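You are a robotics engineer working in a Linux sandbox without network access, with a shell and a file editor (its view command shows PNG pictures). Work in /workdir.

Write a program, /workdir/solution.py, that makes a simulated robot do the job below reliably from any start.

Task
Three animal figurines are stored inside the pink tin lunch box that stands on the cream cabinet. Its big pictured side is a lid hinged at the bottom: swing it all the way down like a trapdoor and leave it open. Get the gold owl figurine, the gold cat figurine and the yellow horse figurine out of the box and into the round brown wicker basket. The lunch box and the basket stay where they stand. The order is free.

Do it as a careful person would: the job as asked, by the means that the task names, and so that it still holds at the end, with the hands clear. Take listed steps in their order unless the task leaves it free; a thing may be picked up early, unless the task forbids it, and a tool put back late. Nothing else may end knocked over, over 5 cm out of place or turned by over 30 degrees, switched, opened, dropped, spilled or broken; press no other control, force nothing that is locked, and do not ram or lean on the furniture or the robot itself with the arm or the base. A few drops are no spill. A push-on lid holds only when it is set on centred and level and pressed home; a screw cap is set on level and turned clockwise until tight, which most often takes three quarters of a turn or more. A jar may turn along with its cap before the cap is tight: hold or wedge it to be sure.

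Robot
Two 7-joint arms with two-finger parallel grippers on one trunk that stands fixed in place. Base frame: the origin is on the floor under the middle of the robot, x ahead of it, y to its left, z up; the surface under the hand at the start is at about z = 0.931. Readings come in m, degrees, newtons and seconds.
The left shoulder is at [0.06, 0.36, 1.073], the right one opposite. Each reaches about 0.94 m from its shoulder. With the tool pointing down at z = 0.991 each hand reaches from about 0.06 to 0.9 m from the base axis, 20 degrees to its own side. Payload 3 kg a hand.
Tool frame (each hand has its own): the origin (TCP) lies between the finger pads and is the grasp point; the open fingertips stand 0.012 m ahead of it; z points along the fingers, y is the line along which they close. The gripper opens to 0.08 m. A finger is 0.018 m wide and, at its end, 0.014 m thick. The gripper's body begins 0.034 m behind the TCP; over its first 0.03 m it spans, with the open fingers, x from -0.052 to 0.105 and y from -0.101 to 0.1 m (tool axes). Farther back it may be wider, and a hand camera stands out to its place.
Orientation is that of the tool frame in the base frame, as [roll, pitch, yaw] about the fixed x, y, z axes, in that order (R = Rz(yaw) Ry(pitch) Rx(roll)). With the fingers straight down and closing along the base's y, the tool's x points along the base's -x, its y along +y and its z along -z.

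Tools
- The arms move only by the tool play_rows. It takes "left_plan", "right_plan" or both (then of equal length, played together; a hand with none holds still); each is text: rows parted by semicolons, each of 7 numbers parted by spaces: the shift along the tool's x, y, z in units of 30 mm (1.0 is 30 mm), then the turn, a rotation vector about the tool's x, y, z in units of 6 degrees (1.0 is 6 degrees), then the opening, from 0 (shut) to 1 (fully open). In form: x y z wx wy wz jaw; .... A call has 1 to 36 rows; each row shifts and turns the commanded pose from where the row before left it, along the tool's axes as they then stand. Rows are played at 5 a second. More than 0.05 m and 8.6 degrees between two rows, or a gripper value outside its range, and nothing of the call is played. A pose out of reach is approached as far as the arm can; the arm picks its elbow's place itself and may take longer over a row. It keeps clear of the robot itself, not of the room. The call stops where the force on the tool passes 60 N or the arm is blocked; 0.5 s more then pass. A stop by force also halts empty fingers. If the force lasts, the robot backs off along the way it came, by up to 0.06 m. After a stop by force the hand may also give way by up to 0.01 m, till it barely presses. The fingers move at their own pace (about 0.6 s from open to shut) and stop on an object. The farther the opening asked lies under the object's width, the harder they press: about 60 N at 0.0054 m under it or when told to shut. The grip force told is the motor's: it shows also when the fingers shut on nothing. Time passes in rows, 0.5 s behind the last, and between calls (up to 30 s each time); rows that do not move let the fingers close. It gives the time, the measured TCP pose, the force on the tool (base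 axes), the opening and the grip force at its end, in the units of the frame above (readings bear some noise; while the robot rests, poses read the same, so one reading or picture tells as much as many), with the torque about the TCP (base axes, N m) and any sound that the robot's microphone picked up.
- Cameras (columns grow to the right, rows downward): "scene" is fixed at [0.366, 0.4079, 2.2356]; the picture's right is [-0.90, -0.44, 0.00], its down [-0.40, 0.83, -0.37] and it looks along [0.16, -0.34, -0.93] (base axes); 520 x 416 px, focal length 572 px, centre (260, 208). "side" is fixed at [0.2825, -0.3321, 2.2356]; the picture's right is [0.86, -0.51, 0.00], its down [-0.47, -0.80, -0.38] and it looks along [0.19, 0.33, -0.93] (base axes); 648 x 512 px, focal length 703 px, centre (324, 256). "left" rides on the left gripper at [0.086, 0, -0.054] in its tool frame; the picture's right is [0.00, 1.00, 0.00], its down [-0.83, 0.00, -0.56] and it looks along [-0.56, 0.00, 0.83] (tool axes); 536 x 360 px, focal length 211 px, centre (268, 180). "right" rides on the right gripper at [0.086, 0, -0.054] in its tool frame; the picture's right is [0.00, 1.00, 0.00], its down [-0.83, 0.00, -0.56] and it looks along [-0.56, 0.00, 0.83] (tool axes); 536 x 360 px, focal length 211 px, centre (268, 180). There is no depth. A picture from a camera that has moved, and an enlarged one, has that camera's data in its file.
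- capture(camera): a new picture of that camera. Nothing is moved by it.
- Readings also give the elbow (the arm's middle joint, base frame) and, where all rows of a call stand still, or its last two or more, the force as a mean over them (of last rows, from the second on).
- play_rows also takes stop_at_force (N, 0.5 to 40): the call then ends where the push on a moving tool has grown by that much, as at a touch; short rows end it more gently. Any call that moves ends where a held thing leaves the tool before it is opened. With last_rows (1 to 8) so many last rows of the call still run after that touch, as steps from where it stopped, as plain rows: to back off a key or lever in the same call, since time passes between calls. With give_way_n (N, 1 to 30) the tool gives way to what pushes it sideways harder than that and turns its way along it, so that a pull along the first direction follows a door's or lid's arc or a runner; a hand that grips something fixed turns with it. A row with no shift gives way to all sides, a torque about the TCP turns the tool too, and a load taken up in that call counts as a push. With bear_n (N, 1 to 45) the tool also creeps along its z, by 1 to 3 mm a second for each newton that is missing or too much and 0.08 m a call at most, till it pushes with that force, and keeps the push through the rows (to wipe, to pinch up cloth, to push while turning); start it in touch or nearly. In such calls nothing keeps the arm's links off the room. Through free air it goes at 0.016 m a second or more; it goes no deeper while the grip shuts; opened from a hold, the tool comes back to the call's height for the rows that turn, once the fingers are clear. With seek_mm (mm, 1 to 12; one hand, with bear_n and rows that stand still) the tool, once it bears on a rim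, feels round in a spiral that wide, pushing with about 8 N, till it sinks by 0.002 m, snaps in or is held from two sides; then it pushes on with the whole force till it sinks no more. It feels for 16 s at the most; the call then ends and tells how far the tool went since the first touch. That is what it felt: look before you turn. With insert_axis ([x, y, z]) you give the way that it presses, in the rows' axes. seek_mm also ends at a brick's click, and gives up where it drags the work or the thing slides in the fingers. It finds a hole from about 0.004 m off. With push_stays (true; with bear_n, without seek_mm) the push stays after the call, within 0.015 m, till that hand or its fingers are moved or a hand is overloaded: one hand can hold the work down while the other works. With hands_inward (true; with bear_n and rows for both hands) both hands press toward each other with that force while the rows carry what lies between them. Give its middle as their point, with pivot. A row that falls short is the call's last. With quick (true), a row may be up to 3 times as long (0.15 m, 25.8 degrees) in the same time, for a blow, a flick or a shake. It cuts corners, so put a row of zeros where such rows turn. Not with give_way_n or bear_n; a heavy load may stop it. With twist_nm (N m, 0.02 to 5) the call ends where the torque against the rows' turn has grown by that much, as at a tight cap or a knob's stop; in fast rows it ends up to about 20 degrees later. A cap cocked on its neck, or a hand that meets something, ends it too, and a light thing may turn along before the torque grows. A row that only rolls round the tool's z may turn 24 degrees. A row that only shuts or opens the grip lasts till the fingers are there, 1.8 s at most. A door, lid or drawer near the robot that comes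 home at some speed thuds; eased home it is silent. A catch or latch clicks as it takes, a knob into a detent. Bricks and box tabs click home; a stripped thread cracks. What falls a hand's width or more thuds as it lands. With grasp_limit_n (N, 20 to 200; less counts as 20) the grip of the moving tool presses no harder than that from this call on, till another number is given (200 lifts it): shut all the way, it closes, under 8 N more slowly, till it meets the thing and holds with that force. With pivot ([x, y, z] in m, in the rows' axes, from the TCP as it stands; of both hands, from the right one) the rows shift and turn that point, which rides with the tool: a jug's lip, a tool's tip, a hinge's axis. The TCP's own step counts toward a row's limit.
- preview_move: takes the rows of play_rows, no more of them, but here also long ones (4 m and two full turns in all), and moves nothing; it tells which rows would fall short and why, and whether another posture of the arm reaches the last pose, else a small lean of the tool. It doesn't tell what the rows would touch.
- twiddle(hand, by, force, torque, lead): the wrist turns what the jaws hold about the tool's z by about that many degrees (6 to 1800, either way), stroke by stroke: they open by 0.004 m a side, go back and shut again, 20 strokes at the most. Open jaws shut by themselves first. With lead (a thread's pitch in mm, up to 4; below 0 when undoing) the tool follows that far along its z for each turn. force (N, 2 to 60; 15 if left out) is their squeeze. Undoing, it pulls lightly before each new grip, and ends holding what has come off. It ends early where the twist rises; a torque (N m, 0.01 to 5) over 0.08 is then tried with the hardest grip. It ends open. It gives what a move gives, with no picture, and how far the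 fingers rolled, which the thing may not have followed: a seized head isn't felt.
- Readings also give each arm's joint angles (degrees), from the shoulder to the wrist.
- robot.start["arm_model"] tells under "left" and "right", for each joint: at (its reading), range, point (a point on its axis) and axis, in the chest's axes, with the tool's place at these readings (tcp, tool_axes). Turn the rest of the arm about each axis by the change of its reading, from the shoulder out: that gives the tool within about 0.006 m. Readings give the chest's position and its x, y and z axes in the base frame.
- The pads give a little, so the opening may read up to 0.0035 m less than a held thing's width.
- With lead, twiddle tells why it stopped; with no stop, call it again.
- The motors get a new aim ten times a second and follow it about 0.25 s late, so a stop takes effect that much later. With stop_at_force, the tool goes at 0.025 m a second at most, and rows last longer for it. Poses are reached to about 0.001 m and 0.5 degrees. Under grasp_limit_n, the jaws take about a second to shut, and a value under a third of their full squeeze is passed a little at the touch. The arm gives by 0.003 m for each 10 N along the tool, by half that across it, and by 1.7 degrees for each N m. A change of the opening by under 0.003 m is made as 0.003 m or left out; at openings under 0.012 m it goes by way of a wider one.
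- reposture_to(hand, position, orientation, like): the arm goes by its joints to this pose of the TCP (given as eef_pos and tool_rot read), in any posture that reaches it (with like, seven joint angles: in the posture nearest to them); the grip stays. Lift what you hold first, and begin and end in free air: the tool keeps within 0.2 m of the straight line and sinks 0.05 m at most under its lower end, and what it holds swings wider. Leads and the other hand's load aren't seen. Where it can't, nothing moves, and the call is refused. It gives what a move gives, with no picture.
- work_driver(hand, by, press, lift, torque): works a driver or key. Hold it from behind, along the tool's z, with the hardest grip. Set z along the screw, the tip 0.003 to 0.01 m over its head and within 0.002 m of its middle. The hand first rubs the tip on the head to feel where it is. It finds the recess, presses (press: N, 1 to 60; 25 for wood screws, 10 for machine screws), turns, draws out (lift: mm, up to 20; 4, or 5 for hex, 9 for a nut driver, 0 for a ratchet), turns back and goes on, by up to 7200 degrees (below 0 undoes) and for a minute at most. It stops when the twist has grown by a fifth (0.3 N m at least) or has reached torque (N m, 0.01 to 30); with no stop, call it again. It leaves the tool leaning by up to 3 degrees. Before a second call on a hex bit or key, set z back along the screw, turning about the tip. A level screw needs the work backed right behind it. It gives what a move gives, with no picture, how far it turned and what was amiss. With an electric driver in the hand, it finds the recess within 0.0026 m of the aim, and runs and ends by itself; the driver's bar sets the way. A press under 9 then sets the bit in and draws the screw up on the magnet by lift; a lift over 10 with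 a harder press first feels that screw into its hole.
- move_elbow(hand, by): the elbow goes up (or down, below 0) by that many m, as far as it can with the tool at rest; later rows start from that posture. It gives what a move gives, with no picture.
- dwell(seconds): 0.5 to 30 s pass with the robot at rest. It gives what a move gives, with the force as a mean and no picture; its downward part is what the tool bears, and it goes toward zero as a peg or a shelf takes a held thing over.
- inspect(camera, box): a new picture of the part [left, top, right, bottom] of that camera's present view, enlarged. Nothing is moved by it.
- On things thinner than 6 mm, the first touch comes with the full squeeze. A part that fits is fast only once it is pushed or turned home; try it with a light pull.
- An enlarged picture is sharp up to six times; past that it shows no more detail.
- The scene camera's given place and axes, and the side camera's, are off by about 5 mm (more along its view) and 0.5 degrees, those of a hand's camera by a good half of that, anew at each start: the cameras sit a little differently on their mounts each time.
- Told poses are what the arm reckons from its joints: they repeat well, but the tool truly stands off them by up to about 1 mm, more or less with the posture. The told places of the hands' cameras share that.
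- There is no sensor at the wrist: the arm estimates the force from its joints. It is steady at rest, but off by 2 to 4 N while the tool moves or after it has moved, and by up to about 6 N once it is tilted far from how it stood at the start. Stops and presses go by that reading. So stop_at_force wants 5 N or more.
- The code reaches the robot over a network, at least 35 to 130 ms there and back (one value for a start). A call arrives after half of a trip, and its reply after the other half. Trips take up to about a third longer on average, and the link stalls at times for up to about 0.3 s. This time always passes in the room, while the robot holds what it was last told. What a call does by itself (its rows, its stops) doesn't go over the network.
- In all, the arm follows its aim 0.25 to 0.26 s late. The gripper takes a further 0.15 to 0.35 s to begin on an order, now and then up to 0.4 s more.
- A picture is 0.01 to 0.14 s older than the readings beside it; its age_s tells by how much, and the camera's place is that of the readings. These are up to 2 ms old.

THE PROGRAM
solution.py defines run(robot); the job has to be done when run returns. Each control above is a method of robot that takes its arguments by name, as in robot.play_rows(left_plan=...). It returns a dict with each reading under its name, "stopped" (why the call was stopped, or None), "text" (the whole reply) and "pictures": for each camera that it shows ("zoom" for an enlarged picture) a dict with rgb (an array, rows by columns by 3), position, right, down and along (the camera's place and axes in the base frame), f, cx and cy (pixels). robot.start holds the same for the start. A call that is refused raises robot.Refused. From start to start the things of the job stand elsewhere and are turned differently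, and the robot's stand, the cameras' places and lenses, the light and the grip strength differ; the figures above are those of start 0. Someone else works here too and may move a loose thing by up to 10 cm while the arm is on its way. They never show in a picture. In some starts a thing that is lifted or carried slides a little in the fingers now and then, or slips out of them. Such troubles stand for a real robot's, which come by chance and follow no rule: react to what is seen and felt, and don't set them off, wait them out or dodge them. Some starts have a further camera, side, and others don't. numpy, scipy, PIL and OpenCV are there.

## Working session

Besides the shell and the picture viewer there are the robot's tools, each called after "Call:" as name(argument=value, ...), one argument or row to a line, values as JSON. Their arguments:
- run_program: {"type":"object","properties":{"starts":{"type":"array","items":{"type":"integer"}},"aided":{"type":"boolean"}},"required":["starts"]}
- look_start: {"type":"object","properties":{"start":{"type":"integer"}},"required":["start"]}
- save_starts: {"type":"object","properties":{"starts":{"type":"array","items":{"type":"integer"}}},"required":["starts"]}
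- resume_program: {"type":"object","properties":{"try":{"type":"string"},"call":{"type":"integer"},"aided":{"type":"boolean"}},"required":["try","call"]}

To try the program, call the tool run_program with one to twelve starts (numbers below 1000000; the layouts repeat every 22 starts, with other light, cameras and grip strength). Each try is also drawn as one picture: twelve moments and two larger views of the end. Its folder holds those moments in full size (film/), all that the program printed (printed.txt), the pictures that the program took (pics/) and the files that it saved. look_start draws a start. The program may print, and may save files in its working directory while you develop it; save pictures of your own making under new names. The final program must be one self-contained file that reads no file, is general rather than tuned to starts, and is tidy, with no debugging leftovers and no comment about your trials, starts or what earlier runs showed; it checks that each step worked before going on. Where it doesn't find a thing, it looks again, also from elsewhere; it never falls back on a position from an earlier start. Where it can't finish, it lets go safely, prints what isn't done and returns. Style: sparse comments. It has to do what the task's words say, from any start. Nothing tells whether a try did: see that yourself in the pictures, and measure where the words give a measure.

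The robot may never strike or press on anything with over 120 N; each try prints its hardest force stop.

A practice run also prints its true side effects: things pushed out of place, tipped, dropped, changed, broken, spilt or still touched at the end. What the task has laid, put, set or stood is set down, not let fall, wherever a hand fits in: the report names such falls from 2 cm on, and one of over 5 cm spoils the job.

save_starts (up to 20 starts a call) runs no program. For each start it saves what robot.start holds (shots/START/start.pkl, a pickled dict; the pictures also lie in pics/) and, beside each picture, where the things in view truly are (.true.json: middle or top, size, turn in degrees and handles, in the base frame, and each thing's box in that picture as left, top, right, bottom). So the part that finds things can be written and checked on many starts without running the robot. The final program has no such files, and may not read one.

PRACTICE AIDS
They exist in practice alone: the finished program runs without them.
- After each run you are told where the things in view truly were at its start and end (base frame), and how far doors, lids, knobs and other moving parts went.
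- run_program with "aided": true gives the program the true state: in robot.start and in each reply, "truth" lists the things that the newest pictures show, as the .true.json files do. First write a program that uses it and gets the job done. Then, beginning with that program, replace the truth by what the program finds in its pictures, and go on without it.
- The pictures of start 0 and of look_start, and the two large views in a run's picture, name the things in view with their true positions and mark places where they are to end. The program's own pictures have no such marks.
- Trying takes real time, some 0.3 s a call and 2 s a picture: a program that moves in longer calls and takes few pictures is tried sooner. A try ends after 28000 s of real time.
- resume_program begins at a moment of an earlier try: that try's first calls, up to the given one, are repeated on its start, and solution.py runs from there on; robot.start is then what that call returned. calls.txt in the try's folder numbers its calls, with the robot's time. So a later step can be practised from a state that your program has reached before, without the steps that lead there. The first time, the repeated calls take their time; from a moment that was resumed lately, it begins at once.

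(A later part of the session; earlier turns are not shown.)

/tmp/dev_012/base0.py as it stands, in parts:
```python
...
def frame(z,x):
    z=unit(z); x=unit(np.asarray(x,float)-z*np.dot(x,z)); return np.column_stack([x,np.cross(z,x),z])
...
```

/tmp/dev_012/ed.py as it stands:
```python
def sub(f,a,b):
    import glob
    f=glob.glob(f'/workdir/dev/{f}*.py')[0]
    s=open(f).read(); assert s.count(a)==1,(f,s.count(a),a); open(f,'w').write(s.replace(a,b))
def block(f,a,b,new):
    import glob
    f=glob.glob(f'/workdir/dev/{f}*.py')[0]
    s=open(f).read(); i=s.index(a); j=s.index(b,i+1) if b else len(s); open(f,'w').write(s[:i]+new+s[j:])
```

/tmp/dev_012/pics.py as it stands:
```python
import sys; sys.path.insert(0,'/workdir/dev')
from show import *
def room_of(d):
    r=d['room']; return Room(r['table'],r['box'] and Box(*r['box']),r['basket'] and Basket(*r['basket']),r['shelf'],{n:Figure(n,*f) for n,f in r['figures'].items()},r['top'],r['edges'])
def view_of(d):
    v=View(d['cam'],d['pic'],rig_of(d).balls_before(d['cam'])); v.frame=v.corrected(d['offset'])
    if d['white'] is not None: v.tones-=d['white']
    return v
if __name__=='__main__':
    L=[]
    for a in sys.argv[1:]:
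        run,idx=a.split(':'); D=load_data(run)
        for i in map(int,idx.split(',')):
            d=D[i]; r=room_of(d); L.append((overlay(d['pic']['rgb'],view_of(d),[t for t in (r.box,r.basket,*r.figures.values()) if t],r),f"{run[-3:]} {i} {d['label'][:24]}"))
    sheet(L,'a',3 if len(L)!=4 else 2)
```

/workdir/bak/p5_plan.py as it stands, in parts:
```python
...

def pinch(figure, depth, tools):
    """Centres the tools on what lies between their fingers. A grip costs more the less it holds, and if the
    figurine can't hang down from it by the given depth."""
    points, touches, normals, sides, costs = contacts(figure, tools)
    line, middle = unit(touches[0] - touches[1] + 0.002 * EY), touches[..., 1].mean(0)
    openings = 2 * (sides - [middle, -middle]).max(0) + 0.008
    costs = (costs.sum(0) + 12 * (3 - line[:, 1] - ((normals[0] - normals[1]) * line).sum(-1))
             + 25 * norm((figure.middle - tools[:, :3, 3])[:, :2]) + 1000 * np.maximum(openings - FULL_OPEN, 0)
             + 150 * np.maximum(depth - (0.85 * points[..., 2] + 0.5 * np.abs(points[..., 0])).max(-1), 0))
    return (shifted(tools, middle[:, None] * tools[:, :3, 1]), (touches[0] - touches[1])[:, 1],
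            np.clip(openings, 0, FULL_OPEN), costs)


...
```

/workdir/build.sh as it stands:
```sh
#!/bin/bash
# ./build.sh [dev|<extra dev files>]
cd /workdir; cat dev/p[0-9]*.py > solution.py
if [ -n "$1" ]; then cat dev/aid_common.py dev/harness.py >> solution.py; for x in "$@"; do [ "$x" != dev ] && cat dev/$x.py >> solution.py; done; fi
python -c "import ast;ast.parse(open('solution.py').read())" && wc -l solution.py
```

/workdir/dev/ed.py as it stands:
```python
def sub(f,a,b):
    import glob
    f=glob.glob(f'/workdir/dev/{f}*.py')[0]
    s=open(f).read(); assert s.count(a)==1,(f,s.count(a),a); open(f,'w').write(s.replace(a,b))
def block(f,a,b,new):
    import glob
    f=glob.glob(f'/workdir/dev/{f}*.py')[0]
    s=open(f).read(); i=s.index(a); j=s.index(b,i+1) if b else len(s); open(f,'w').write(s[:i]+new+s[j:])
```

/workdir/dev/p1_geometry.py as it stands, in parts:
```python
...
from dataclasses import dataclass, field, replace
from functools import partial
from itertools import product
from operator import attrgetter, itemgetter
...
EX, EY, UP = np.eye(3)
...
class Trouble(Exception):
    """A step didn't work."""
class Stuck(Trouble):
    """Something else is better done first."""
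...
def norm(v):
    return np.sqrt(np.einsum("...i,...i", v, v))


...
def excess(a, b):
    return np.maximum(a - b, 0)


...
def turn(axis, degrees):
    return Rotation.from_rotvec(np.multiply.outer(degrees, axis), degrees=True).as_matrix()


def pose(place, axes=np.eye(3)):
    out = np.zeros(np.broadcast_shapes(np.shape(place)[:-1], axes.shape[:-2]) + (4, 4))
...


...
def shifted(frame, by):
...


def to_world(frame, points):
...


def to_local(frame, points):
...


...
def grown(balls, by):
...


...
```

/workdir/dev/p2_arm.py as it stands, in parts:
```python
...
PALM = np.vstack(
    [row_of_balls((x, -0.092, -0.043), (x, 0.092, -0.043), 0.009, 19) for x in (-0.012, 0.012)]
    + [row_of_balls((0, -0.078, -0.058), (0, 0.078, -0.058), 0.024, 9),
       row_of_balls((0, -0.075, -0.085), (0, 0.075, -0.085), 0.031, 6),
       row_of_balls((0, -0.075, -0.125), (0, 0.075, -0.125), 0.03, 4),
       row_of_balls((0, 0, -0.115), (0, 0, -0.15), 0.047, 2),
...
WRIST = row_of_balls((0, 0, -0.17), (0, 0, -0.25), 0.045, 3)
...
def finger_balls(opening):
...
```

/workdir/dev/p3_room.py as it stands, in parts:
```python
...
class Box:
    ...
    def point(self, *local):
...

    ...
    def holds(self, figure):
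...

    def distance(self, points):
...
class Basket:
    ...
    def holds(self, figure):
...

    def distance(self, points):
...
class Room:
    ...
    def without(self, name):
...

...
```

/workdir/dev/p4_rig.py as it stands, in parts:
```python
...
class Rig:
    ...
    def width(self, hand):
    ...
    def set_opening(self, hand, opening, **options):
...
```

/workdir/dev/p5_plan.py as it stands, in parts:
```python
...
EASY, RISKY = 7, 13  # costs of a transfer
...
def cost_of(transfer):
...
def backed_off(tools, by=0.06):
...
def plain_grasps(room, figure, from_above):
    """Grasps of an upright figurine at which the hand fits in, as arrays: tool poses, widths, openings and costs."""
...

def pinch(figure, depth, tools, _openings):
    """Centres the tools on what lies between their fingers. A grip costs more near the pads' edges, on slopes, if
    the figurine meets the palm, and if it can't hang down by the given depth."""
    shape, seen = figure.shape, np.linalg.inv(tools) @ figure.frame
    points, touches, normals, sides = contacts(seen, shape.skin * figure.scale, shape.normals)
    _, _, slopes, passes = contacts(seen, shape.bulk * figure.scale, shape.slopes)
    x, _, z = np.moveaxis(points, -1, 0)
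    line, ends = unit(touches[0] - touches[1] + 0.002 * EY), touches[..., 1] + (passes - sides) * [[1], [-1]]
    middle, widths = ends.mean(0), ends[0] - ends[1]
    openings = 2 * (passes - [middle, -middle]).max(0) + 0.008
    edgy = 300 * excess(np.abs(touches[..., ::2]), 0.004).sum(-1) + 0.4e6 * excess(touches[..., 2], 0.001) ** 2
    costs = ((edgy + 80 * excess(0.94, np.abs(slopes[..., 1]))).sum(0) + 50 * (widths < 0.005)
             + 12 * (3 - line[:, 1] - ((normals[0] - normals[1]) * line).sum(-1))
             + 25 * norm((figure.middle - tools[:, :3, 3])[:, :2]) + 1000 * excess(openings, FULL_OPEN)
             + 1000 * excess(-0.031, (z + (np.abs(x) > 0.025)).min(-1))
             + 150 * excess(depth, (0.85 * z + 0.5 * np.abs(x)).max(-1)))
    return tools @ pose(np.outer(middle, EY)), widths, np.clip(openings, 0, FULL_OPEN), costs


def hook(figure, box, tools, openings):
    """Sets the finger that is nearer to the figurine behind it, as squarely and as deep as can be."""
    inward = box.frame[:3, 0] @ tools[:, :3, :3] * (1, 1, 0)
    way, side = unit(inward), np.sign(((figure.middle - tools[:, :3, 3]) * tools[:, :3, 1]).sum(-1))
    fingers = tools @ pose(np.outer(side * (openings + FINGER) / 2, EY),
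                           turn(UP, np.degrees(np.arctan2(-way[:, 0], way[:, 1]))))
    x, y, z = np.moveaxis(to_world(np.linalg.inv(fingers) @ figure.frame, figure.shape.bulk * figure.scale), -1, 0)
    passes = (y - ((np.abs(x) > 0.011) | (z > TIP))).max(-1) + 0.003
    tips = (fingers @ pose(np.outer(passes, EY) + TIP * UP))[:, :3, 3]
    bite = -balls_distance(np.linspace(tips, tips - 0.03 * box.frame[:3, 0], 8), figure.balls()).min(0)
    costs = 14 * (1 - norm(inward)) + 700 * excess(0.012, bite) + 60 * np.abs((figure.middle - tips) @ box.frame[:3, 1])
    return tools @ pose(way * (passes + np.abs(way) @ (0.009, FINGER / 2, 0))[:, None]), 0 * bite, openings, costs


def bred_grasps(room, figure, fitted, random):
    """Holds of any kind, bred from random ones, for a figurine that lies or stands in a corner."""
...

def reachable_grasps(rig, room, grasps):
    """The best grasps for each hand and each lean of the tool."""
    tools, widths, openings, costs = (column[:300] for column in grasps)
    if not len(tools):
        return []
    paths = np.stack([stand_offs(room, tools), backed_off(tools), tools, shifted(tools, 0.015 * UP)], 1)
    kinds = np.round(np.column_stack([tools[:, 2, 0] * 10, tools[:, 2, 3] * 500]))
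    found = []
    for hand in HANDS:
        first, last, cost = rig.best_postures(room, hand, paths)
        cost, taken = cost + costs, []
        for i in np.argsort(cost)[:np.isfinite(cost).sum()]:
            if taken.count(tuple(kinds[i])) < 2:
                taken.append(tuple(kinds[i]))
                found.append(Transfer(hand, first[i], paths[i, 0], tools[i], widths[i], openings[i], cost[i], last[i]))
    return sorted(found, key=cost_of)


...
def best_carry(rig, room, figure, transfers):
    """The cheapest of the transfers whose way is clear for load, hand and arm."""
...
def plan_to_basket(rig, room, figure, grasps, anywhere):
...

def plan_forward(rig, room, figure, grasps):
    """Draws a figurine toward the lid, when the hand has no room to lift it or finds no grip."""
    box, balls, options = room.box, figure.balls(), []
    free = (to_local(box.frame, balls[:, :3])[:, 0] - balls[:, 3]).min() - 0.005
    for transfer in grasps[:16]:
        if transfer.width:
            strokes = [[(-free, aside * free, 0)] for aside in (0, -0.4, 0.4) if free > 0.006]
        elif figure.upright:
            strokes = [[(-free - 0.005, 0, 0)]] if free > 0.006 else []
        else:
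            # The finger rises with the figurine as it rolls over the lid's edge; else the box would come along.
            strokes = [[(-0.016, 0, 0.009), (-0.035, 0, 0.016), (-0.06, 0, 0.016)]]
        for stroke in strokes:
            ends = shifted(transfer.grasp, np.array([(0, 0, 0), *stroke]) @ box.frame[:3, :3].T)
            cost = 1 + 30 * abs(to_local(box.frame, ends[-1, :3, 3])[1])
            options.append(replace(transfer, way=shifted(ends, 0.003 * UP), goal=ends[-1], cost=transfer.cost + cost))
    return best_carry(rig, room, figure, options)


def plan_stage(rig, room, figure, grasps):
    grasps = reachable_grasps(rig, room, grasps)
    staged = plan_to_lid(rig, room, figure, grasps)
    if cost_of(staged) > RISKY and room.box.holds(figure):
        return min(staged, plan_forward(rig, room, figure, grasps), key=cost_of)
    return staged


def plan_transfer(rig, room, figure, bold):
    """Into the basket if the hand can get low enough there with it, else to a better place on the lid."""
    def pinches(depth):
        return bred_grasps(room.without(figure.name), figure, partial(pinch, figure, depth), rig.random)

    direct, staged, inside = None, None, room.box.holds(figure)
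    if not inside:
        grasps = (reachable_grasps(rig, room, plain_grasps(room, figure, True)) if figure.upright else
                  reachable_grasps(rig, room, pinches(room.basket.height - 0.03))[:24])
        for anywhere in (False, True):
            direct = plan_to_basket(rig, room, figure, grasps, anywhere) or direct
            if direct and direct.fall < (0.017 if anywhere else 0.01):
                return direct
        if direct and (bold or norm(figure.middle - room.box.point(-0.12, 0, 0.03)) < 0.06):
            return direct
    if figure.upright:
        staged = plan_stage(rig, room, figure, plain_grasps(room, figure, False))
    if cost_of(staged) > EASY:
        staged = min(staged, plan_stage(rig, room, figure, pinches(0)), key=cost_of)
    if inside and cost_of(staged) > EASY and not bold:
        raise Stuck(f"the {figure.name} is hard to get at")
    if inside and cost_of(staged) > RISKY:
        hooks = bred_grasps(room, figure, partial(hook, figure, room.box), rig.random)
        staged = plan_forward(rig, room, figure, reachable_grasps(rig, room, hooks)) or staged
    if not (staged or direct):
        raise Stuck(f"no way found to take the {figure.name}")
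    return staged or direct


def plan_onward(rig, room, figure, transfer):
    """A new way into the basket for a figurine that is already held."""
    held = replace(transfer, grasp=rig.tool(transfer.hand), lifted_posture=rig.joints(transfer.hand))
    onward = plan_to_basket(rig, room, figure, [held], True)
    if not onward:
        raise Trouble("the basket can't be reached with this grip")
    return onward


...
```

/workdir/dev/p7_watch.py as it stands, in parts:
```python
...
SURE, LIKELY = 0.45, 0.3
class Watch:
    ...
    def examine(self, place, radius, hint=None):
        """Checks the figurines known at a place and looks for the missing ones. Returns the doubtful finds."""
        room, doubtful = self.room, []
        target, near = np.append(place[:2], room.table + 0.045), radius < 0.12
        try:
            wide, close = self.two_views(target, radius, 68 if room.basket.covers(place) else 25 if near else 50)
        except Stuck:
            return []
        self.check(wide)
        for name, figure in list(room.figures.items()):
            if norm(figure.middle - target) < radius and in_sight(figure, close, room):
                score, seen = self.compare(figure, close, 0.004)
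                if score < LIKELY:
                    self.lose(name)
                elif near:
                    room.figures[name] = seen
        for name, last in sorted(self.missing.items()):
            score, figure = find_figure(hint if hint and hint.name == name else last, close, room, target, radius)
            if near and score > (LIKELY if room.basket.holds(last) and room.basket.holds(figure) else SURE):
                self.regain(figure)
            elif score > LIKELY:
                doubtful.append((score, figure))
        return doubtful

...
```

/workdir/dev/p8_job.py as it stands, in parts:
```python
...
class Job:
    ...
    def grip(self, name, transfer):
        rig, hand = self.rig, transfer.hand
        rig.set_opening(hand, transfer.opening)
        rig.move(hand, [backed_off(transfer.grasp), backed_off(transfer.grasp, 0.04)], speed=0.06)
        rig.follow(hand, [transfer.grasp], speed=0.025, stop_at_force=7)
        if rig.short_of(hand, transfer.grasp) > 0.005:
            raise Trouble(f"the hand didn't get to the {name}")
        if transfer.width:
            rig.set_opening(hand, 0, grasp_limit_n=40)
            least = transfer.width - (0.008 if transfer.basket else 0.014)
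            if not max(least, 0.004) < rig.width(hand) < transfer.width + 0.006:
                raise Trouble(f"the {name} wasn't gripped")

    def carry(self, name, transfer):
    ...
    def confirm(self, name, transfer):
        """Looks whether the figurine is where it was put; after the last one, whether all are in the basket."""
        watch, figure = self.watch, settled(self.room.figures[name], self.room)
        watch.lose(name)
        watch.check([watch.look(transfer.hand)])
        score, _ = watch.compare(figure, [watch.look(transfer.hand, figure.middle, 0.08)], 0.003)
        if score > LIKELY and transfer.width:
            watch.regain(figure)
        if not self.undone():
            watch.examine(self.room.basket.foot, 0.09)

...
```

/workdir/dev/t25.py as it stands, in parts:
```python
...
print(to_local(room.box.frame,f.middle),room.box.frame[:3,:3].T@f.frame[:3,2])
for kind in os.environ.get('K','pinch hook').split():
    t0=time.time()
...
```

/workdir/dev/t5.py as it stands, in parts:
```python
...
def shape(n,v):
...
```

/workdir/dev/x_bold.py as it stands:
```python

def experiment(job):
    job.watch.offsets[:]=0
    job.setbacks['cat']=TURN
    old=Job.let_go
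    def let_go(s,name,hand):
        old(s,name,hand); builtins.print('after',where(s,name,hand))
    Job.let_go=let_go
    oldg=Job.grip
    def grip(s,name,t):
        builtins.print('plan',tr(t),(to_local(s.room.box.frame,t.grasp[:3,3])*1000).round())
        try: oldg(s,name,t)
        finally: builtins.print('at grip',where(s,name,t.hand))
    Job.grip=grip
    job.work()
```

Call:
resume_program(
  try="023_start102",
  call=353,
  aided=true,
)

```text
start 102: the program ran to its end; ended at 657 s after 106 calls; force stops 0; side effects: none; picture: runs/026_start102/film.png
truly, at the start (base frame, m): lunch box lid middle [0.767, 0.081, 1.014], turned to 7.0 degrees (shut 0.0, open 90.0); owl figurine middle [0.808, 0.143, 0.97], turned -95.0 degrees; wicker basket middle [0.583, -0.144, 0.972], turned 159.0 degrees; horse figurine middle [0.81, 0.077, 0.966], turned -95.0 degrees; cat figurine middle [0.798, 0.013, 0.973], turned -95.0 degrees; paperback book middle [0.606, 0.42, 1.056], turned -5.0 degrees; compact disc case middle [0.635, 0.495, 1.274], turned -97.0 degrees; compact disc case middle [0.635, 0.495, 1.304], turned -98.0 degrees; paperback book middle [0.613, 0.443, 1.056], turned -5.0 degrees; paperback book middle [0.614, 0.466, 1.056], turned -5.0 degrees; paperback book middle [0.61, 0.49, 1.056], turned -5.0 degrees; paperback book middle [0.616, 0.514, 1.056], turned -5.0 degrees; paperback book middle [0.616, 0.538, 1.056], turned -5.0 degrees; paperback book middle [0.621, 0.562, 1.056], turned -5.0 degrees
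truly, at the end (base frame, m): lunch box lid middle [0.696, 0.081, 0.931], turned to 88.2 degrees (shut 0.0, open 90.0); owl figurine middle [0.598, -0.17, 0.972], turned -112.0 degrees; wicker basket middle [0.584, -0.145, 0.972], turned 159.0 degrees; horse figurine middle [0.593, -0.117, 0.968], turned -95.0 degrees; cat figurine middle [0.823, 0.114, 0.943], turned 13.0 degrees; compact disc case middle [0.635, 0.495, 1.274], turned -97.0 degrees; compact disc case middle [0.635, 0.495, 1.304], turned -98.0 degrees; paperback book middle [0.606, 0.42, 1.056], turned -5.0 degrees; paperback book middle [0.613, 0.443, 1.056], turned -5.0 degrees
truly, parts that move: lunch box lid turns from 0 (shut) to 90 (open) degrees: 7 at the start, 7 to 88.2 on the way, 88.2 at the end
top [22. 16. 47.] axis [-0.0113  0.9777 -0.2095]
touch None [-0.3  0.  -4.8] [-0.2 -0.6  0.8] box [0.779 0.079] cat at [17. 54. 15.] yaw 18.0 tilt 99
   0 [ 0.1 -0.4  0.6] box [0.779 0.079] cat at [17. 54. 15.] yaw 18.0 tilt 99
   0.01 [ 3.2 -0.7  3.3] box [0.779 0.079] cat at [18. 53. 15.] yaw 14.0 tilt 99
   0.02 [ 4.  -1.1  9.2] box [0.779 0.079] cat at [24. 49. 18.] yaw 73.0 tilt 100
   0.03 [ 3.1 -0.6 19.4] box [0.779 0.079] cat at [26. 46. 22.] yaw 119.0 tilt 94
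   0.04 [ 6.4 -0.7 30.9] box [0.779 0.079] cat at [22. 45. 27.] yaw 138.0 tilt 88
   0.05 [-7.1 -1.9 44.4] box [0.779 0.079] cat at [11. 43. 39.] yaw 161.0 tilt 72
end box [0.779 0.079] cat at [31. 35. 14.] yaw -17.0 tilt 103
top [12. -1. 47.] axis [ 0.4529  0.867  -0.2079]
touch stopped in row 15 (left hand): [-0.7 -1.  -2.5] [-0.5  0.1  0.1] box [0.781 0.078] cat at [33. 32. 15.] yaw -26.0 tilt 102
   0 [-1.6 -0.1  3. ] box [0.781 0.078] cat at [34. 32. 14.] yaw -25.0 tilt 103
   0.01 [ 3.6 -0.5  8.2] box [0.781 0.078] cat at [32. 32. 15.] yaw -25.0 tilt 101
   0.02 [ 1.5  0.1 13.7] box [0.781 0.078] cat at [28. 32. 22.] yaw -35.0 tilt 93
   0.03 [ 0.2  1.  22.3] box [0.781 0.078] cat at [23. 33. 29.] yaw -62.0 tilt 86
   0.04 [-8.2  1.2 27.6] box [0.781 0.078] cat at [14. 33. 35.] yaw -176.0 tilt 76
   0.05 [ 0.8 -0.8 -0.1] box [0.781 0.078] cat at [20. 42. 16.] yaw 145.0 tilt 97
end box [0.781 0.078] cat at [20. 42. 16.] yaw 145.0 tilt 97
top [11.  0. 45.] axis [ 0.1478  0.9817 -0.1199]
touch stopped in row 10 (left hand): [ 0.2 -0.7  1.4] [ 0.1 -0.4  1.3] box [0.782 0.076] cat at [21. 42. 16.] yaw 146.0 tilt 97
   0 [-0.2 -0.2  3.7] box [0.782 0.076] cat at [21. 42. 16.] yaw 146.0 tilt 97
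   0.01 [1.8 0.1 6.8] box [0.782 0.076] cat at [22. 41. 18.] yaw 147.0 tilt 97
   0.02 [ 0.5  1.3 10.3] box [0.782 0.076] cat at [19. 40. 22.] yaw 153.0 tilt 93
   0.03 [ 0.4  0.  12.9] box [0.782 0.076] cat at [12. 41. 26.] yaw 161.0 tilt 88
   0.04 [-0.2 -1.2 -0.6] box [0.782 0.076] cat at [34. 39. 15.] yaw 17.0 tilt 100
   0.05 [-0.3 -0.8  0.1] box [0.782 0.076] cat at [39. 40. 14.] yaw 13.0 tilt 103
end box [0.782 0.076] cat at [39. 40. 14.] yaw 13.0 tilt 103
Not done: the cat isn't in the basket (not got to).
events: [] cpu 28
```

```bash
cd /workdir && cat > /tmp/e.py <<'EOF'
import sys; sys.path.insert(0,'/workdir/dev')
from ed import *
block('p5','def plan_forward','def plan_stage','''def plan_forward(rig, room, figure, grasps):
    """Draws a figurine from the back of the box to its front, when the hand has no room to lift it."""
    balls, options = figure.balls(), []
    by = (to_local(room.box.frame, balls[:, :3])[:, 0] - balls[:, 3]).min() - 0.005
    for transfer in grasps[:16] if by > 0.006 else []:
        strokes = [(-by, aside * by, 0) for aside in (0, -0.4, 0.4)] if transfer.width else [(-by - 0.005, 0, 0)]
        for stroke in strokes:
            ends = [transfer.grasp, shifted(transfer.grasp, room.box.frame[:3, :3] @ stroke)]
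            cost = 1 + 30 * abs(to_local(room.box.frame, ends[1][:3, 3])[1])
            options.append(replace(transfer, way=[shifted(end, 0.003 * UP) for end in ends], goal=ends[1],
                                   cost=transfer.cost + cost))
    return best_carry(rig, room, figure, options)


''')
sub('p5',"    if inside and cost_of(staged) > RISKY:\n","    if inside and figure.upright and cost_of(staged) > RISKY:\n")
EOF
python /tmp/e.py; grep -v "^     \|refit\|best_fit\|plan_views" runs/019_start93/log.txt | cut -c1-200 | sed -n 50,175p | grep -v "check_basket"
```

```text
find_figure  4.6s 0.72 cat err [ 0.3  0.3 -0.9] 3deg
examine (array([0.571, 0.091, 0.935]), 0.11) 9.3s 0
advance cat 9.3s 
plan_transfer  10.4s hand right lean 80 w 0.0274 open 0.0354 fall 0.000 cost 3.8 LID goal [0.426 0.051 1.007]
compare  0.1s 0.80 cat err [ 1.4  1.3 -1.3] 3deg | prior cat err [ 0.3  0.3 -0.9] 3deg
line_up cat 2.1s 
grip cat TROUBLE the cat wasn't gripped
let_go cat 0.0s 
advance cat TROUBLE the cat wasn't gripped
compare  0.1s 0.30 owl err [-2.8  5.2  0.6] 3deg | prior owl err [-1.   6.3  0.6] 2deg
find_figure  7.4s 0.57 cat err [1.5 0.6 0.7] 4deg
examine (array([0.572, 0.092, 0.934]), 0.11) 9.9s 0
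advance cat 9.9s 
plan_transfer  TROUBLE the cat is hard to get at
advance cat TROUBLE the cat is hard to get at
plan_transfer  8.1s hand left lean 64 w 0.0363 open 0.0443 fall 0.000 cost 6.1 LID goal [0.428 0.049 0.976]
compare  0.1s 0.33 owl err [-1.9  4.9  0.8] 8deg | prior owl err [-2.8  5.2  0.6] 3deg
line_up owl 0.4s 
grip owl 0.0s 
carry owl 0.0s 
let_go owl 0.0s 
compare  0.1s 0.64 owl err [-0.7  0.4  1.5] 2deg | prior owl err [-0.5  0.9  1.3] 9deg
confirm owl 0.4s 
advance owl 9.1s 
plan_transfer  2.7s hand right lean 0 w 0.0332 open 0.0532 fall 0.000 cost 0.3 BASKET goal [ 0.628 -0.202  0.998]
compare  0.1s 0.64 owl err [0.5 0.1 1. ] 1deg | prior owl err [-0.5  0.9  1.3] 9deg
line_up owl 0.4s 
grip owl 0.0s 
carry owl 0.1s 
let_go owl 0.0s 
compare  0.1s 0.57 owl err [ 0.8  0.5 -0.4] 4deg | prior owl err [ 2.5  0.9 -0.2] 8deg
confirm owl 0.3s 
advance owl 4.0s 
plan_transfer  9.2s hand right lean 75 w -0.0000 open 0.0800 fall 0.000 cost 19.0 LID goal [ 0.554 -0.     0.991]
compare  0.1s 0.39 cat err [ 2.4 -0.   0.6] 8deg | prior cat err [ 1.5 -0.4  0.7] 4deg
line_up cat 0.5s 
grip cat 0.0s 
carry cat 0.0s 
let_go cat 0.0s 
compare  0.1s 0.21 cat err [-27.3  12.1  -1.6] 4deg | prior cat err [-27.7  13.6  -1.3] 5deg
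confirm cat 0.7s 
advance cat 10.6s 
find_figure  7.5s 0.58 cat err [ 0.4 -0.1  0.4] 2deg
examine (array([0.572, 0.086, 0.934]), 0.11) 9.8s 0
advance cat 9.8s 
plan_transfer  9.2s hand right lean 76 w -0.0000 open 0.0800 fall 0.000 cost 13.0 LID goal [ 0.555 -0.001  0.995]
compare  0.1s 0.66 cat err [ 0.8  1.1 -0.5] 3deg | prior cat err [ 0.4 -0.1  0.4] 2deg
line_up cat 0.4s 
grip cat 0.0s 
carry cat 0.0s 
let_go cat 0.0s 
compare  0.1s 0.15 cat err [-28.6  15.6  -1.7] 5deg | prior cat err [-29.4  15.7  -1.9] 2deg
confirm cat 0.3s 
advance cat 9.9s 
find_figure  4.7s 0.65 cat err [ 0.1 -0.3  0.4] 1deg
examine (array([0.576, 0.086, 0.934]), 0.11) 7.1s 0
advance cat 7.1s 
plan_transfer  9.4s hand right lean 79 w -0.0000 open 0.0800 fall 0.000 cost 11.8 LID goal [ 0.557 -0.003  0.997]
compare  0.1s 0.70 cat err [ 0.5  1.7 -0.1] 3deg | prior cat err [ 0.1 -0.3  0.4] 1deg
line_up cat 0.4s 
grip cat 0.0s 
carry cat 0.0s 
let_go cat 0.0s 
compare  0.1s 0.22 cat err [-27.8  13.7  -1.5] 7deg | prior cat err [-29.3  13.8  -1.5] 1deg
confirm cat 0.4s 
advance cat 10.3s 
find_figure  4.7s 0.64 cat err [0.8 0.5 0.3] 1deg
examine (array([0.578, 0.084, 0.934]), 0.11) 7.0s 0
advance cat 7.0s 
plan_transfer  9.6s hand right lean 75 w 0.0000 open 0.0800 fall 0.000 cost 11.4 LID goal [ 0.561 -0.003  0.993]
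compare  0.1s 0.69 cat err [ 0.3  2.5 -0.2] 2deg | prior cat err [0.8 0.5 0.3] 1deg
line_up cat 0.4s 
grip cat 0.0s 
carry cat 0.0s 
let_go cat 0.0s 
compare  0.1s 0.20 cat err [-25.6  13.6  -1.7] 1deg | prior cat err [-26.8  14.2  -1.4] 1deg
confirm cat 0.3s 
advance cat 10.3s 
find_figure  4.6s 0.64 cat err [ 1.  -0.5  0.2] 2deg
examine (array([0.582, 0.083, 0.934]), 0.11) 7.9s 0
advance cat 7.9s 
plan_transfer  9.4s hand right lean 75 w -0.0000 open 0.0800 fall 0.000 cost 10.1 LID goal [ 0.564 -0.006  0.995]
compare  0.1s 0.65 cat err [ 0.3  1.7 -0.5] 3deg | prior cat err [ 1.  -0.5  0.2] 2deg
line_up cat 0.3s 
grip cat 0.0s 
carry cat 0.0s 
let_go cat 0.0s 
compare  0.1s 0.24 cat err [-19.8  15.3  -1.3] 5deg | prior cat err [-19.1  16.5  -1.5] 1deg
confirm cat 0.3s 
advance cat 10.2s 
find_figure  4.7s 0.65 cat err [ 0.7 -0.6  0.2] 2deg
examine (array([0.586, 0.081, 0.935]), 0.11) 8.0s 0
advance cat 8.0s 
plan_transfer  9.6s hand right lean 71 w 0.0000 open 0.0800 fall 0.000 cost 8.3 LID goal [ 0.567 -0.007  0.988]
compare  0.1s 0.68 cat err [ 0.8  1.1 -0.3] 4deg | prior cat err [ 0.7 -0.6  0.2] 2deg
line_up cat 0.4s 
grip cat 0.0s 
carry cat 0.0s 
let_go cat 0.0s 
compare  0.1s 0.31 cat err [-15.5  15.2  -1.5] 0deg | prior cat err [-15.3  16.1  -1.8] 1deg
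confirm cat 0.3s 
advance cat 10.3s 
```

```bash
cd /workdir && grep -n -B8 "w -0.0000 open 0.0800 fall 0.000 cost 19.0" runs/019_start93/log.txt | cut -c1-150; grep -n "#1[45][0-9] " runs/019_start93/log.txt | cut -c1-80 | tail -12; sed -n 148,156p runs/019_start93/calls.txt; cat >> dev/x_bold.py <<'EOF'
def _adv(s,name,_old=Job.advance,n=[0]):
    n[0]+=1
    if n[0]>9: s.setbacks[name]=99; return
    return _old(s,name)
Job.advance=_adv
EOF
./build.sh x_resume x_bold
```

```text
351-best_fit  0.1s Box share 1.00 n 50
352-refit  0.1s Box share 1.00 n 50 views 1
353-refit  0.0s Basket share 1.00 n 41 views 1
354-check_basket  0.0s box err [ 0.5  3.4 -0.7 -0.2  0.   0.3] true [0.55  0.085] basket err [ 0.7 -0.  -0.4 -0.5  1.7] true [0.602, -0.223]
355-     pic 66 right zoom
356-compare  0.1s 0.57 owl err [ 0.8  0.5 -0.4] 4deg | prior owl err [ 2.5  0.9 -0.2] 8deg
357-confirm owl 0.3s 
358-advance owl 4.0s 
359:plan_transfer  9.2s hand right lean 75 w -0.0000 open 0.0800 fall 0.000 cost 19.0 LID goal [ 0.554 -0.     0.991]
224:     #140 play r 225.2 [0.4805, 0.1271, 1.0549] F [1.2, 1.8, 0.1] w 0.08 q [
237:     #146 play r 231.4 [0.4806, 0.1271, 1.0541] F [1.7, 1.6, 1.6] w 0.0354 q
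238:     #147 play r 234.2 [0.5571, 0.0508, 1.0062] F [1.1, 2.2, 2.9] w 0.0354 q
239:     #148 play r 236.4 [0.5838, 0.0226, 0.9992] F [0.9, 2.5, 3.2] w 0.0354 q
240:     #149 play r 238.6 [0.5837, 0.0227, 0.9993] F [1.3, 1.7, 2.4] w 0.0 q [ 
242:     #150 play r 240.1 [0.5837, 0.0227, 0.9993] F [1.3, 1.7, 2.4] w 0.012 q 
243:     #151 play r 242.1 [0.5182, 0.0888, 1.0151] F [3.2, -0.8, 0.6] w 0.012 q
244:     #152 play r 243.9 [0.5185, 0.0893, 1.0154] F [2.0, 0.0, 2.0] w 0.08 q [
248:     #153 repo r 245.7 [0.4949, 0.1026, 1.0278] F [1.1, -0.1, 1.3] w 0.08 q 
249:     #154 repo r 247.4 [0.4715, 0.1165, 1.0539] F [1.8, -1.0, 1.1] w 0.08 q 
250:     #155 repo r 249.1 [0.4511, 0.1316, 1.0927] F [0.8, 0.6, 2.1] w 0.08 q [
253:     #159 repo r 252.3 [0.4602, 0.0593, 1.0915] F [0.3, 1.7, 1.8] w 0.08 q [
148 236.4 s play_rows
149 238.6 s play_rows
150 240.1 s play_rows
151 242.1 s play_rows
152 243.9 s play_rows
153 245.7 s reposture_to
154 247.4 s reposture_to
155 249.1 s reposture_to
156 250.3 s dwell
2268 solution.py
```

Call:
resume_program(
  try="019_start93",
  call=152,
  aided=true,
)

```text
start 93: the program ran to its end; ended at 533 s after 203 calls; force stops 0; side effects: none; picture: runs/027_start93/film.png
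truly, at the start (base frame, m): lunch box lid middle [0.537, 0.092, 1.018], turned to 7.0 degrees (shut 0.0, open 90.0); owl figurine middle [0.575, 0.154, 0.975], turned -94.0 degrees; wicker basket middle [0.602, -0.223, 0.978], turned 134.0 degrees; horse figurine middle [0.578, 0.089, 0.971], turned -94.0 degrees; cat figurine middle [0.567, 0.024, 0.978], turned -94.0 degrees; lunch box middle [0.591, 0.088, 1.03], turned -94.0 degrees; paperback book middle [0.525, 0.447, 1.063], turned -4.0 degrees; compact disc case middle [0.553, 0.522, 1.281], turned -96.0 degrees; compact disc case middle [0.553, 0.522, 1.291], turned -92.0 degrees; compact disc case middle [0.553, 0.522, 1.302], turned -96.0 degrees; paperback book middle [0.532, 0.469, 1.063], turned -4.0 degrees; compact disc case middle [0.553, 0.522, 1.313], turned -97.0 degrees; paperback book middle [0.532, 0.493, 1.063], turned -4.0 degrees; paperback book middle [0.528, 0.516, 1.063], turned -4.0 degrees; paperback book middle [0.533, 0.541, 1.063], turned -4.0 degrees; paperback book middle [0.533, 0.564, 1.063], turned -4.0 degrees
truly, at the end (base frame, m): lunch box lid middle [0.474, 0.093, 0.937], turned to 88.2 degrees (shut 0.0, open 90.0); owl figurine middle [0.625, -0.2, 0.977], turned -93.0 degrees; wicker basket middle [0.602, -0.223, 0.978], turned 134.0 degrees; horse figurine middle [0.613, -0.25, 0.973], turned -90.0 degrees; cat figurine middle [0.607, 0.005, 0.978], turned -19.0 degrees; compact disc case middle [0.553, 0.522, 1.281], turned -96.0 degrees; compact disc case middle [0.553, 0.522, 1.291], turned -92.0 degrees; paperback book middle [0.525, 0.447, 1.063], turned -4.0 degrees; compact disc case middle [0.553, 0.522, 1.302], turned -96.0 degrees; compact disc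 case middle [0.553, 0.522, 1.313], turned -97.0 degrees; paperback book middle [0.532, 0.469, 1.063], turned -4.0 degrees; paperback book middle [0.532, 0.493, 1.063], turned -4.0 degrees; paperback book middle [0.528, 0.516, 1.063], turned -4.0 degrees; paperback book middle [0.533, 0.541, 1.063], turned -4.0 degrees; paperback book middle [0.533, 0.564, 1.063], turned -4.0 degrees; paperback book middle [0.538, 0.589, 1.063], turned -4.0 degrees
truly, parts that move: lunch box lid turns from 0 (shut) to 90 (open) degrees: 7 at the start, 7 to 88.2 on the way, 88.2 at the end
plan hand left lean 80 w 0.0325 open 0.0365 fall 0.000 cost 3.4 LID goal [0.432 0.051 1.002] [19. 65. 60.]
at grip box [0.553 0.088] owl at [22. 65. 40.] yaw -94.0 tilt 0
after box [0.553 0.088] owl at [-116.  -45.   47.] yaw -93.0 tilt 2
plan hand right lean 0 w 0.0325 open 0.0525 fall 0.000 cost 0.4 BASKET goal [ 0.625 -0.2    0.998] [-118.  -47.   66.]
at grip box [0.553 0.088] owl at [-117.  -45.   48.] yaw -92.0 tilt 4
after box [0.553 0.088] owl at [  89. -283.   42.] yaw -93.0 tilt 0
plan hand right lean 79 w -0.0000 open 0.0800 fall 0.000 cost 20.9 LID goal [ 0.536 -0.001  1.007] [ 28. -94.  71.]
at grip box [0.555 0.088] cat at [ 59. -77.  43.] yaw -20.0 tilt 0
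after box [0.555 0.088] cat at [ 59. -77.  43.] yaw -20.0 tilt 0
plan hand right lean 76 w 0.0000 open 0.0799 fall 0.000 cost 19.6 LID goal [ 0.547 -0.01   1.02 ] [  34. -101.   84.]
at grip box [0.556 0.087] cat at [ 58. -77.  43.] yaw -20.0 tilt 0
after box [0.556 0.087] cat at [ 56. -77.  43.] yaw -19.0 tilt 0
plan hand right lean 80 w 0.0000 open 0.0793 fall 0.000 cost 19.3 LID goal [ 0.55  -0.006  1.006] [ 35. -97.  70.]
at grip box [0.557 0.086] cat at [ 56. -77.  43.] yaw -19.0 tilt 0
after box [0.557 0.086] cat at [ 56. -77.  43.] yaw -19.0 tilt 0
Not done: the cat isn't in the basket (not got to).
events: [] cpu 87
```

```bash
cd /workdir && cat > /tmp/e.py <<'EOF'
import sys; sys.path.insert(0,'/workdir/dev')
from ed import *
block('p5','def plan_forward','def plan_stage','''def plan_forward(rig, room, figure, grasps):
    """Draws a figurine from the back of the box to its front, when the hand has no room to lift it."""
    balls, options = figure.balls(), []
    by = (to_local(room.box.frame, balls[:, :3])[:, 0] - balls[:, 3]).min() - 0.005
    for transfer, aside in product(grasps[:16] if by > 0.006 else [], (0, -0.4, 0.4)):
        ends = [transfer.grasp, shifted(transfer.grasp, by * room.box.frame[:3, :3] @ (-1, aside, 0))]
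        cost = 1 + 30 * abs(to_local(room.box.frame, ends[1][:3, 3])[1])
        options.append(replace(transfer, way=[shifted(end, 0.003 * UP) for end in ends], goal=ends[1],
                               cost=transfer.cost + cost))
    return best_carry(rig, room, figure, options)


''')
block('p5','def hook(','def reachable_grasps','''def bred_grasps(room, figure, depth, random):
    """Grasps of any kind, bred from random ones, for a figurine that lies or stands in a corner."""
    others, hand = room.without(figure.name), np.vstack([PALM, finger_balls(0), grown(WRIST, 0.012)])
    sides = np.sign(hand[:, 1]) * (np.arange(len(hand)) >= len(PALM))

    def rated(tools):
        tools, widths, openings, costs = pinch(figure, depth, tools)
        ways = np.stack([shifted(tools, 0.003 * UP), *(backed_off(tools, by) for by in (0, 0.02, 0.05))], 1)
        opened = hand[:, :3] + openings[:, None, None, None] / 2 * np.outer(sides, EY)
        gaps = others.distance(to_world(ways, opened)) - hand[:, 3]
        least = gaps.min((1, 2))
        costs += 8 * np.clip(1 - least / 0.006, 0, 1.5) ** 2 + 100 * excess(0.001, gaps).sum((1, 2))
        return [tools, widths, openings, costs, least]

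    def elite(columns, count):
        order = np.argsort(columns[3])
        kinds = np.round(columns[0][order, :3] * (2, 0, 14, 50))
        return [column[order[np.sort(np.unique(kinds, axis=0, return_index=True)[1])[:count]]] for column in columns]

    count = 3000
    yaws = random.uniform(-1, 1, count) * (70 if room.box.holds(figure) else 180)
    axes = (room.box.frame[:3, :3] @ turn(UP, yaws) @ turn(EY, random.uniform(90, 180, count))
            @ turn(UP, random.normal(0, 15, count) + random.choice((0, 180), count)))
    best = rated(pose(to_world(figure.frame, random.choice(figure.shape.skin * figure.scale, count)), axes))
    for count, step in zip(np.geomspace(600, 200, 30).astype(int), np.geomspace(1, 0.25, 30)):
        best = elite(best, count)
        parents = best[0][(len(best[0]) * random.random(450) ** 1.5).astype(int)]
        shifts, turns = random.normal(0, step, (2, len(parents), 3))
        best = [np.concatenate(pair) for pair in zip(best, rated(parents @ pose(0.003 * shifts, turn(turns, 7))))]
    best = elite(best, 300)
    keep = [i for i in np.argsort(best[3]) if best[4][i] > 0 and best[3][i] < 16]
    return [column[keep] for column in best[:4]]


''')
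sub('p5','def pinch(figure, depth, tools, _openings):','def pinch(figure, depth, tools):')
block('p5','def plan_transfer','def plan_onward','''def plan_transfer(rig, room, figure, bold):
    """Into the basket if the hand can get low enough there with it, else to a better place on the lid."""
    direct, staged, inside = None, None, room.box.holds(figure)
    if not inside:
        if figure.upright:
            grasps = reachable_grasps(rig, room, plain_grasps(room, figure, True))
        else:
            grasps = reachable_grasps(rig, room, bred_grasps(room, figure, room.basket.height - 0.03, rig.random))[:24]
        for anywhere in (False, True):
            direct = plan_to_basket(rig, room, figure, grasps, anywhere) or direct
            if direct and direct.fall < (0.017 if anywhere else 0.01):
                return direct
        if direct and (bold or norm(figure.middle - room.box.point(-0.12, 0, 0.03)) < 0.06):
            return direct
    if figure.upright:
        staged = plan_stage(rig, room, figure, plain_grasps(room, figure, False))
    if cost_of(staged) > EASY:
        staged = min(staged, plan_stage(rig, room, figure, bred_grasps(room, figure, 0, rig.random)), key=cost_of)
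    if inside and cost_of(staged) > EASY and not bold:
        raise Stuck(f"the {figure.name} is hard to get at")
    if not (staged or direct):
        raise Stuck(f"no way found to take the {figure.name}")
    return staged or direct


''')
sub('p1','from functools import partial\n','')
sub('p8','''        if transfer.width:
            rig.set_opening(hand, 0, grasp_limit_n=40)
            least = transfer.width - (0.008 if transfer.basket else 0.014)
            if not max(least, 0.004) < rig.width(hand) < transfer.width + 0.006:
                raise Trouble(f"the {name} wasn't gripped")
''','''        rig.set_opening(hand, 0, grasp_limit_n=40)
        least = transfer.width - (0.008 if transfer.basket else 0.014)
        if not max(least, 0.004) < rig.width(hand) < transfer.width + 0.006:
            raise Trouble(f"the {name} wasn't gripped")
''')
sub('p8','if score > LIKELY and transfer.width:','if score > LIKELY:')
EOF
python /tmp/e.py; grep -n "partial" dev/p*.py; cat dev/t8.py; cat dev/t2.py; diff <(sed -n '/^def contacts/,/^def hook/p' bak/p5_plan.py) <(sed -n '/^def contacts/,/^def bred/p' dev/p5_plan.py)
```

```text
from util import *
import time
def scenario(k,kind,rng):
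    room=true_room(load_truth(k)); room.box.angle=88.2
    name=rng.choice(list(SHAPES)); f=room.figures[name]
    for n,a in zip([n for n in SHAPES if n!=name],(0,120)):
        room.figures[n]=replace(room.figures[n],frame=pose(room.basket.foot+0.032*heading(a)+0.005*UP,room.figures[n].frame[:3,:3]))
    ST=stances(name,f.scale,kind in 'ABE')
    for _ in range(5000):
        if kind=='A': g=f.shifted(-f.frame[:3,3])
        else: g=ST[rng.integers(len(ST))]
        if kind in 'ABC': p=room.box.point(rng.uniform(0.0,0.07),rng.uniform(-.09,.09),0)
        else: p=room.box.point(rng.uniform(-0.25,0.05),rng.uniform(-.35,.17),0)
        p[2]=room.level(p); g=g.shifted(p); b=g.balls()
        if (room.without(name).distance(b[:,:3]+0.001*UP,floors=False)-b[:,3]).min()>0 and room.inland(p)>0.03 and not room.basket.holds(g) and (kind in 'ABC')==room.box.holds(g) and (kind not in 'AB' or to_local(room.box.frame,p)[0]>0.023): break
    room.figures[name]=g
    return room,g
def where(room,g): return '%s n%.3f v%+.3f dir%4.0f'%(g.name[0],*to_local(room.box.frame,g.middle)[:2],np.degrees(np.arctan2(*(room.box.frame[:3,:3].T@g.frame[:3,0 if g.upright else 2])[1::-1])))
def gdesc(t,room):
    z=room.box.frame[:3,:3].T@t[:3,:3]
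    return 'tilt%3.0f xz%+.1f yaw%4.0f roll%3.0f h%.3f'%(np.degrees(np.arccos(-z[2,2])),z[2,0],np.degrees(np.arctan(-z[0,1]/z[1,1])),np.degrees(np.arcsin(z[2,1])),t[2,3]-room.table)
if __name__=='__main__':
  rig=rig_at(load_start(0))
  for h in HANDS: rig.state[h+'_joint angles']=PARKED
  for kind in sys.argv[1]:
    for i in eval(sys.argv[2]):
        rng=np.random.default_rng(i+100); room,g=scenario(i%22,kind,rng); t0=time.time()
        try:
            t=plan_transfer(rig,room,g,True)
            r='%s %s c%.1f pinch %.1f w%.3f gap %.4f fall %.3f '%(t.hand[0],'BASKET' if t.basket else 'lid',t.cost,pinch(g,0,t.grasp[None],0)[3][0],t.width,room.without(g.name).clearance(t.grasp,np.vstack([PALM,finger_balls(t.opening)])),t.fall)+gdesc(t.grasp,room)
        except Trouble as e: r='NONE !!!!'
        print(kind,i,where(room,g),'%.0fs'%(time.time()-t0),r,flush=True)
from util import *
import time
def desc(t,room,f):
    if t is None: return 'NONE !!!!!!!!'
    z=room.box.frame[:3,:3].T@t.grasp[:3,:3]; P=to_local(t.grasp,to_world(f.frame,f.scale*np.array([g.point for g in f.shape.grips]))); g=norm(P).argmin()
    return '%s c%.1f t%.0f y%.0f g%d%+.0f palm%.0f play%.0f fall%.0f'%(t.hand[0],t.cost,np.degrees(np.arccos(-z[2,2]))*np.sign(z[2,0]),np.degrees(np.arctan(-z[0,1]/z[1,1])),g,P[g,2]*1000,room.without(f.name).clearance(t.grasp,PALM)*1000,(t.opening-t.width)*500,t.fall*1000)
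for k in eval(sys.argv[1]):
    rig=rig_at(load_start(k)); room=true_room(load_truth(k)); room.box.angle=88.2; s=f'{k}'
    for h in HANDS: rig.state[h+'_joint angles']=PARKED
    for n in SHAPES:
        s+=' || '+n[0]
        for _ in range(2):
            f=room.figures[n]
            try: t=plan_transfer(rig,room,f,False)
            except Trouble: s+=' NONE!!!'; del room.figures[n]; break
            s+=' '+(desc(t,room,f) if not t.basket else '| c%.1f f%.0f'%(t.cost,t.fall*1000))
            room.figures[n]=replace(f,frame=t.goal@np.linalg.inv(t.grasp)@f.frame)
    print(s.replace(' fall0',''),flush=True)
1,12c1,6
< def contacts(figure, tools):
<     """The figurine's skin in each tool's frame, and for each finger: where it would touch, the normal there, how
<     far out it has to pass, and a cost that grows near the pad's edge and if the figurine meets the palm."""
<     def lanes(skin):
<         local = to_world(seen, skin * figure.scale).astype(np.float32)
<         x, y, z = np.moveaxis(local, -1, 0)
<         return local, np.array([y, -y]) - ((np.abs(x) > 0.009) | (z > TIP - 0.002))
< 
<     seen = np.linalg.inv(tools) @ figure.frame
<     points, sides = lanes(figure.shape.skin)
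<     passes = lanes(figure.shape.bulk)[1].max(-1)
<     x, _, z = np.moveaxis(points, -1, 0)
---
> def contacts(seen, skin, normals):
>     """The skin as seen from each tool, and for each finger: where it would touch, the normal there, and how far out
>     it has to pass."""
>     points = to_world(seen, skin).astype(np.float32)
>     x, y, z = np.moveaxis(points, -1, 0)
>     sides = np.array([y, -y]) - ((np.abs(x) > 0.009) | (z > TIP - 0.002))
17,22c11,13
<     touches[..., 1] = (reach.max(-1) + passes - sides.max(-1)) * [[1], [-1]]
<     normals = np.einsum("nij,snj->sni", seen[:, :3, :3], weights @ figure.shape.normals)
<     costs = (300 * np.maximum(np.abs(touches[..., ::2]) - 0.004, 0).sum(-1)
<              + 0.4e6 * np.maximum(touches[..., 2] - 0.001, 0) ** 2
<              + 500 * np.maximum(-0.031 - (z + (np.abs(x) > 0.025)).min(-1), 0) + 50 * (reach.max(-1).sum(0) < 0.005))
<     return points, touches, normals / np.maximum(norm(normals), 0.8)[..., None], passes, costs
---
>     touches[..., 1] = reach.max(-1) * [[1], [-1]]
>     normals = np.einsum("nij,snj->sni", seen[:, :3, :3], weights @ normals)
>     return points, touches, normals / np.maximum(norm(normals), 0.8)[..., None], sides.max(-1)
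26,35c17,32
<     """Centres the tools on what lies between their fingers. A grip costs more the less it holds, and if the
<     figurine can't hang down from it by the given depth."""
<     points, touches, normals, sides, costs = contacts(figure, tools)
<     line, middle = unit(touches[0] - touches[1] + 0.002 * EY), touches[..., 1].mean(0)
<     openings = 2 * (sides - [middle, -middle]).max(0) + 0.008
<     costs = (costs.sum(0) + 12 * (3 - line[:, 1] - ((normals[0] - normals[1]) * line).sum(-1))
<              + 25 * norm((figure.middle - tools[:, :3, 3])[:, :2]) + 1000 * np.maximum(openings - FULL_OPEN, 0)
<              + 150 * np.maximum(depth - (0.85 * points[..., 2] + 0.5 * np.abs(points[..., 0])).max(-1), 0))
<     return (shifted(tools, middle[:, None] * tools[:, :3, 1]), (touches[0] - touches[1])[:, 1],
<             np.clip(openings, 0, FULL_OPEN), costs)
---
>     """Centres the tools on what lies between their fingers. A grip costs more near the pads' edges, on slopes, if
>     the figurine meets the palm, and if it can't hang down by the given depth."""
>     shape, seen = figure.shape, np.linalg.inv(tools) @ figure.frame
>     points, touches, normals, sides = contacts(seen, shape.skin * figure.scale, shape.normals)
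>     _, _, slopes, passes = contacts(seen, shape.bulk * figure.scale, shape.slopes)
>     x, _, z = np.moveaxis(points, -1, 0)
>     line, ends = unit(touches[0] - touches[1] + 0.002 * EY), touches[..., 1] + (passes - sides) * [[1], [-1]]
>     middle, widths = ends.mean(0), ends[0] - ends[1]
>     openings = 2 * (passes - [middle, -middle]).max(0) + 0.008
>     edgy = 300 * excess(np.abs(touches[..., ::2]), 0.004).sum(-1) + 0.4e6 * excess(touches[..., 2], 0.001) ** 2
>     costs = ((edgy + 80 * excess(0.94, np.abs(slopes[..., 1]))).sum(0) + 50 * (widths < 0.005)
>              + 12 * (3 - line[:, 1] - ((normals[0] - normals[1]) * line).sum(-1))
>              + 25 * norm((figure.middle - tools[:, :3, 3])[:, :2]) + 1000 * excess(openings, FULL_OPEN)
>              + 1000 * excess(-0.031, (z + (np.abs(x) > 0.025)).min(-1))
>              + 150 * excess(depth, (0.85 * z + 0.5 * np.abs(x)).max(-1)))
>     return tools @ pose(np.outer(middle, EY)), widths, np.clip(openings, 0, FULL_OPEN), costs
38c35
< def hook(figure, box, tools):
---
> def bred_grasps(room, figure, depth, random):
```

```bash
cd /workdir/dev && head -12 util.py && sed -i 's/pinch(g,0,t.grasp\[None\],0)/pinch(g,0,t.grasp[None])/' t8.py && sed -i "s/    G=bred_grasps.*/    G=bred_grasps(room,f,0,rig.random)/; s/'pinch hook'/'pinch'/" t25.py
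```

```text
import json,glob,pickle,sys,os
sys.path.insert(0,'/workdir')
import numpy as np,cv2
from mont import mont
np.set_printoptions(precision=4, suppress=True, linewidth=200)
for f in sorted(glob.glob('/workdir/dev/p[0-9]*.py')): exec(compile(open(f).read(),f,'exec'))
exec(open('/workdir/dev/aid_common.py').read())
def load_truth(s):
    T={};B=[]
    for k in (s%22,s%22+22):
        for f in glob.glob(f'/workdir/shots/{k}/pics/*.true.json'):
            for t in json.load(open(f))['things']:
```

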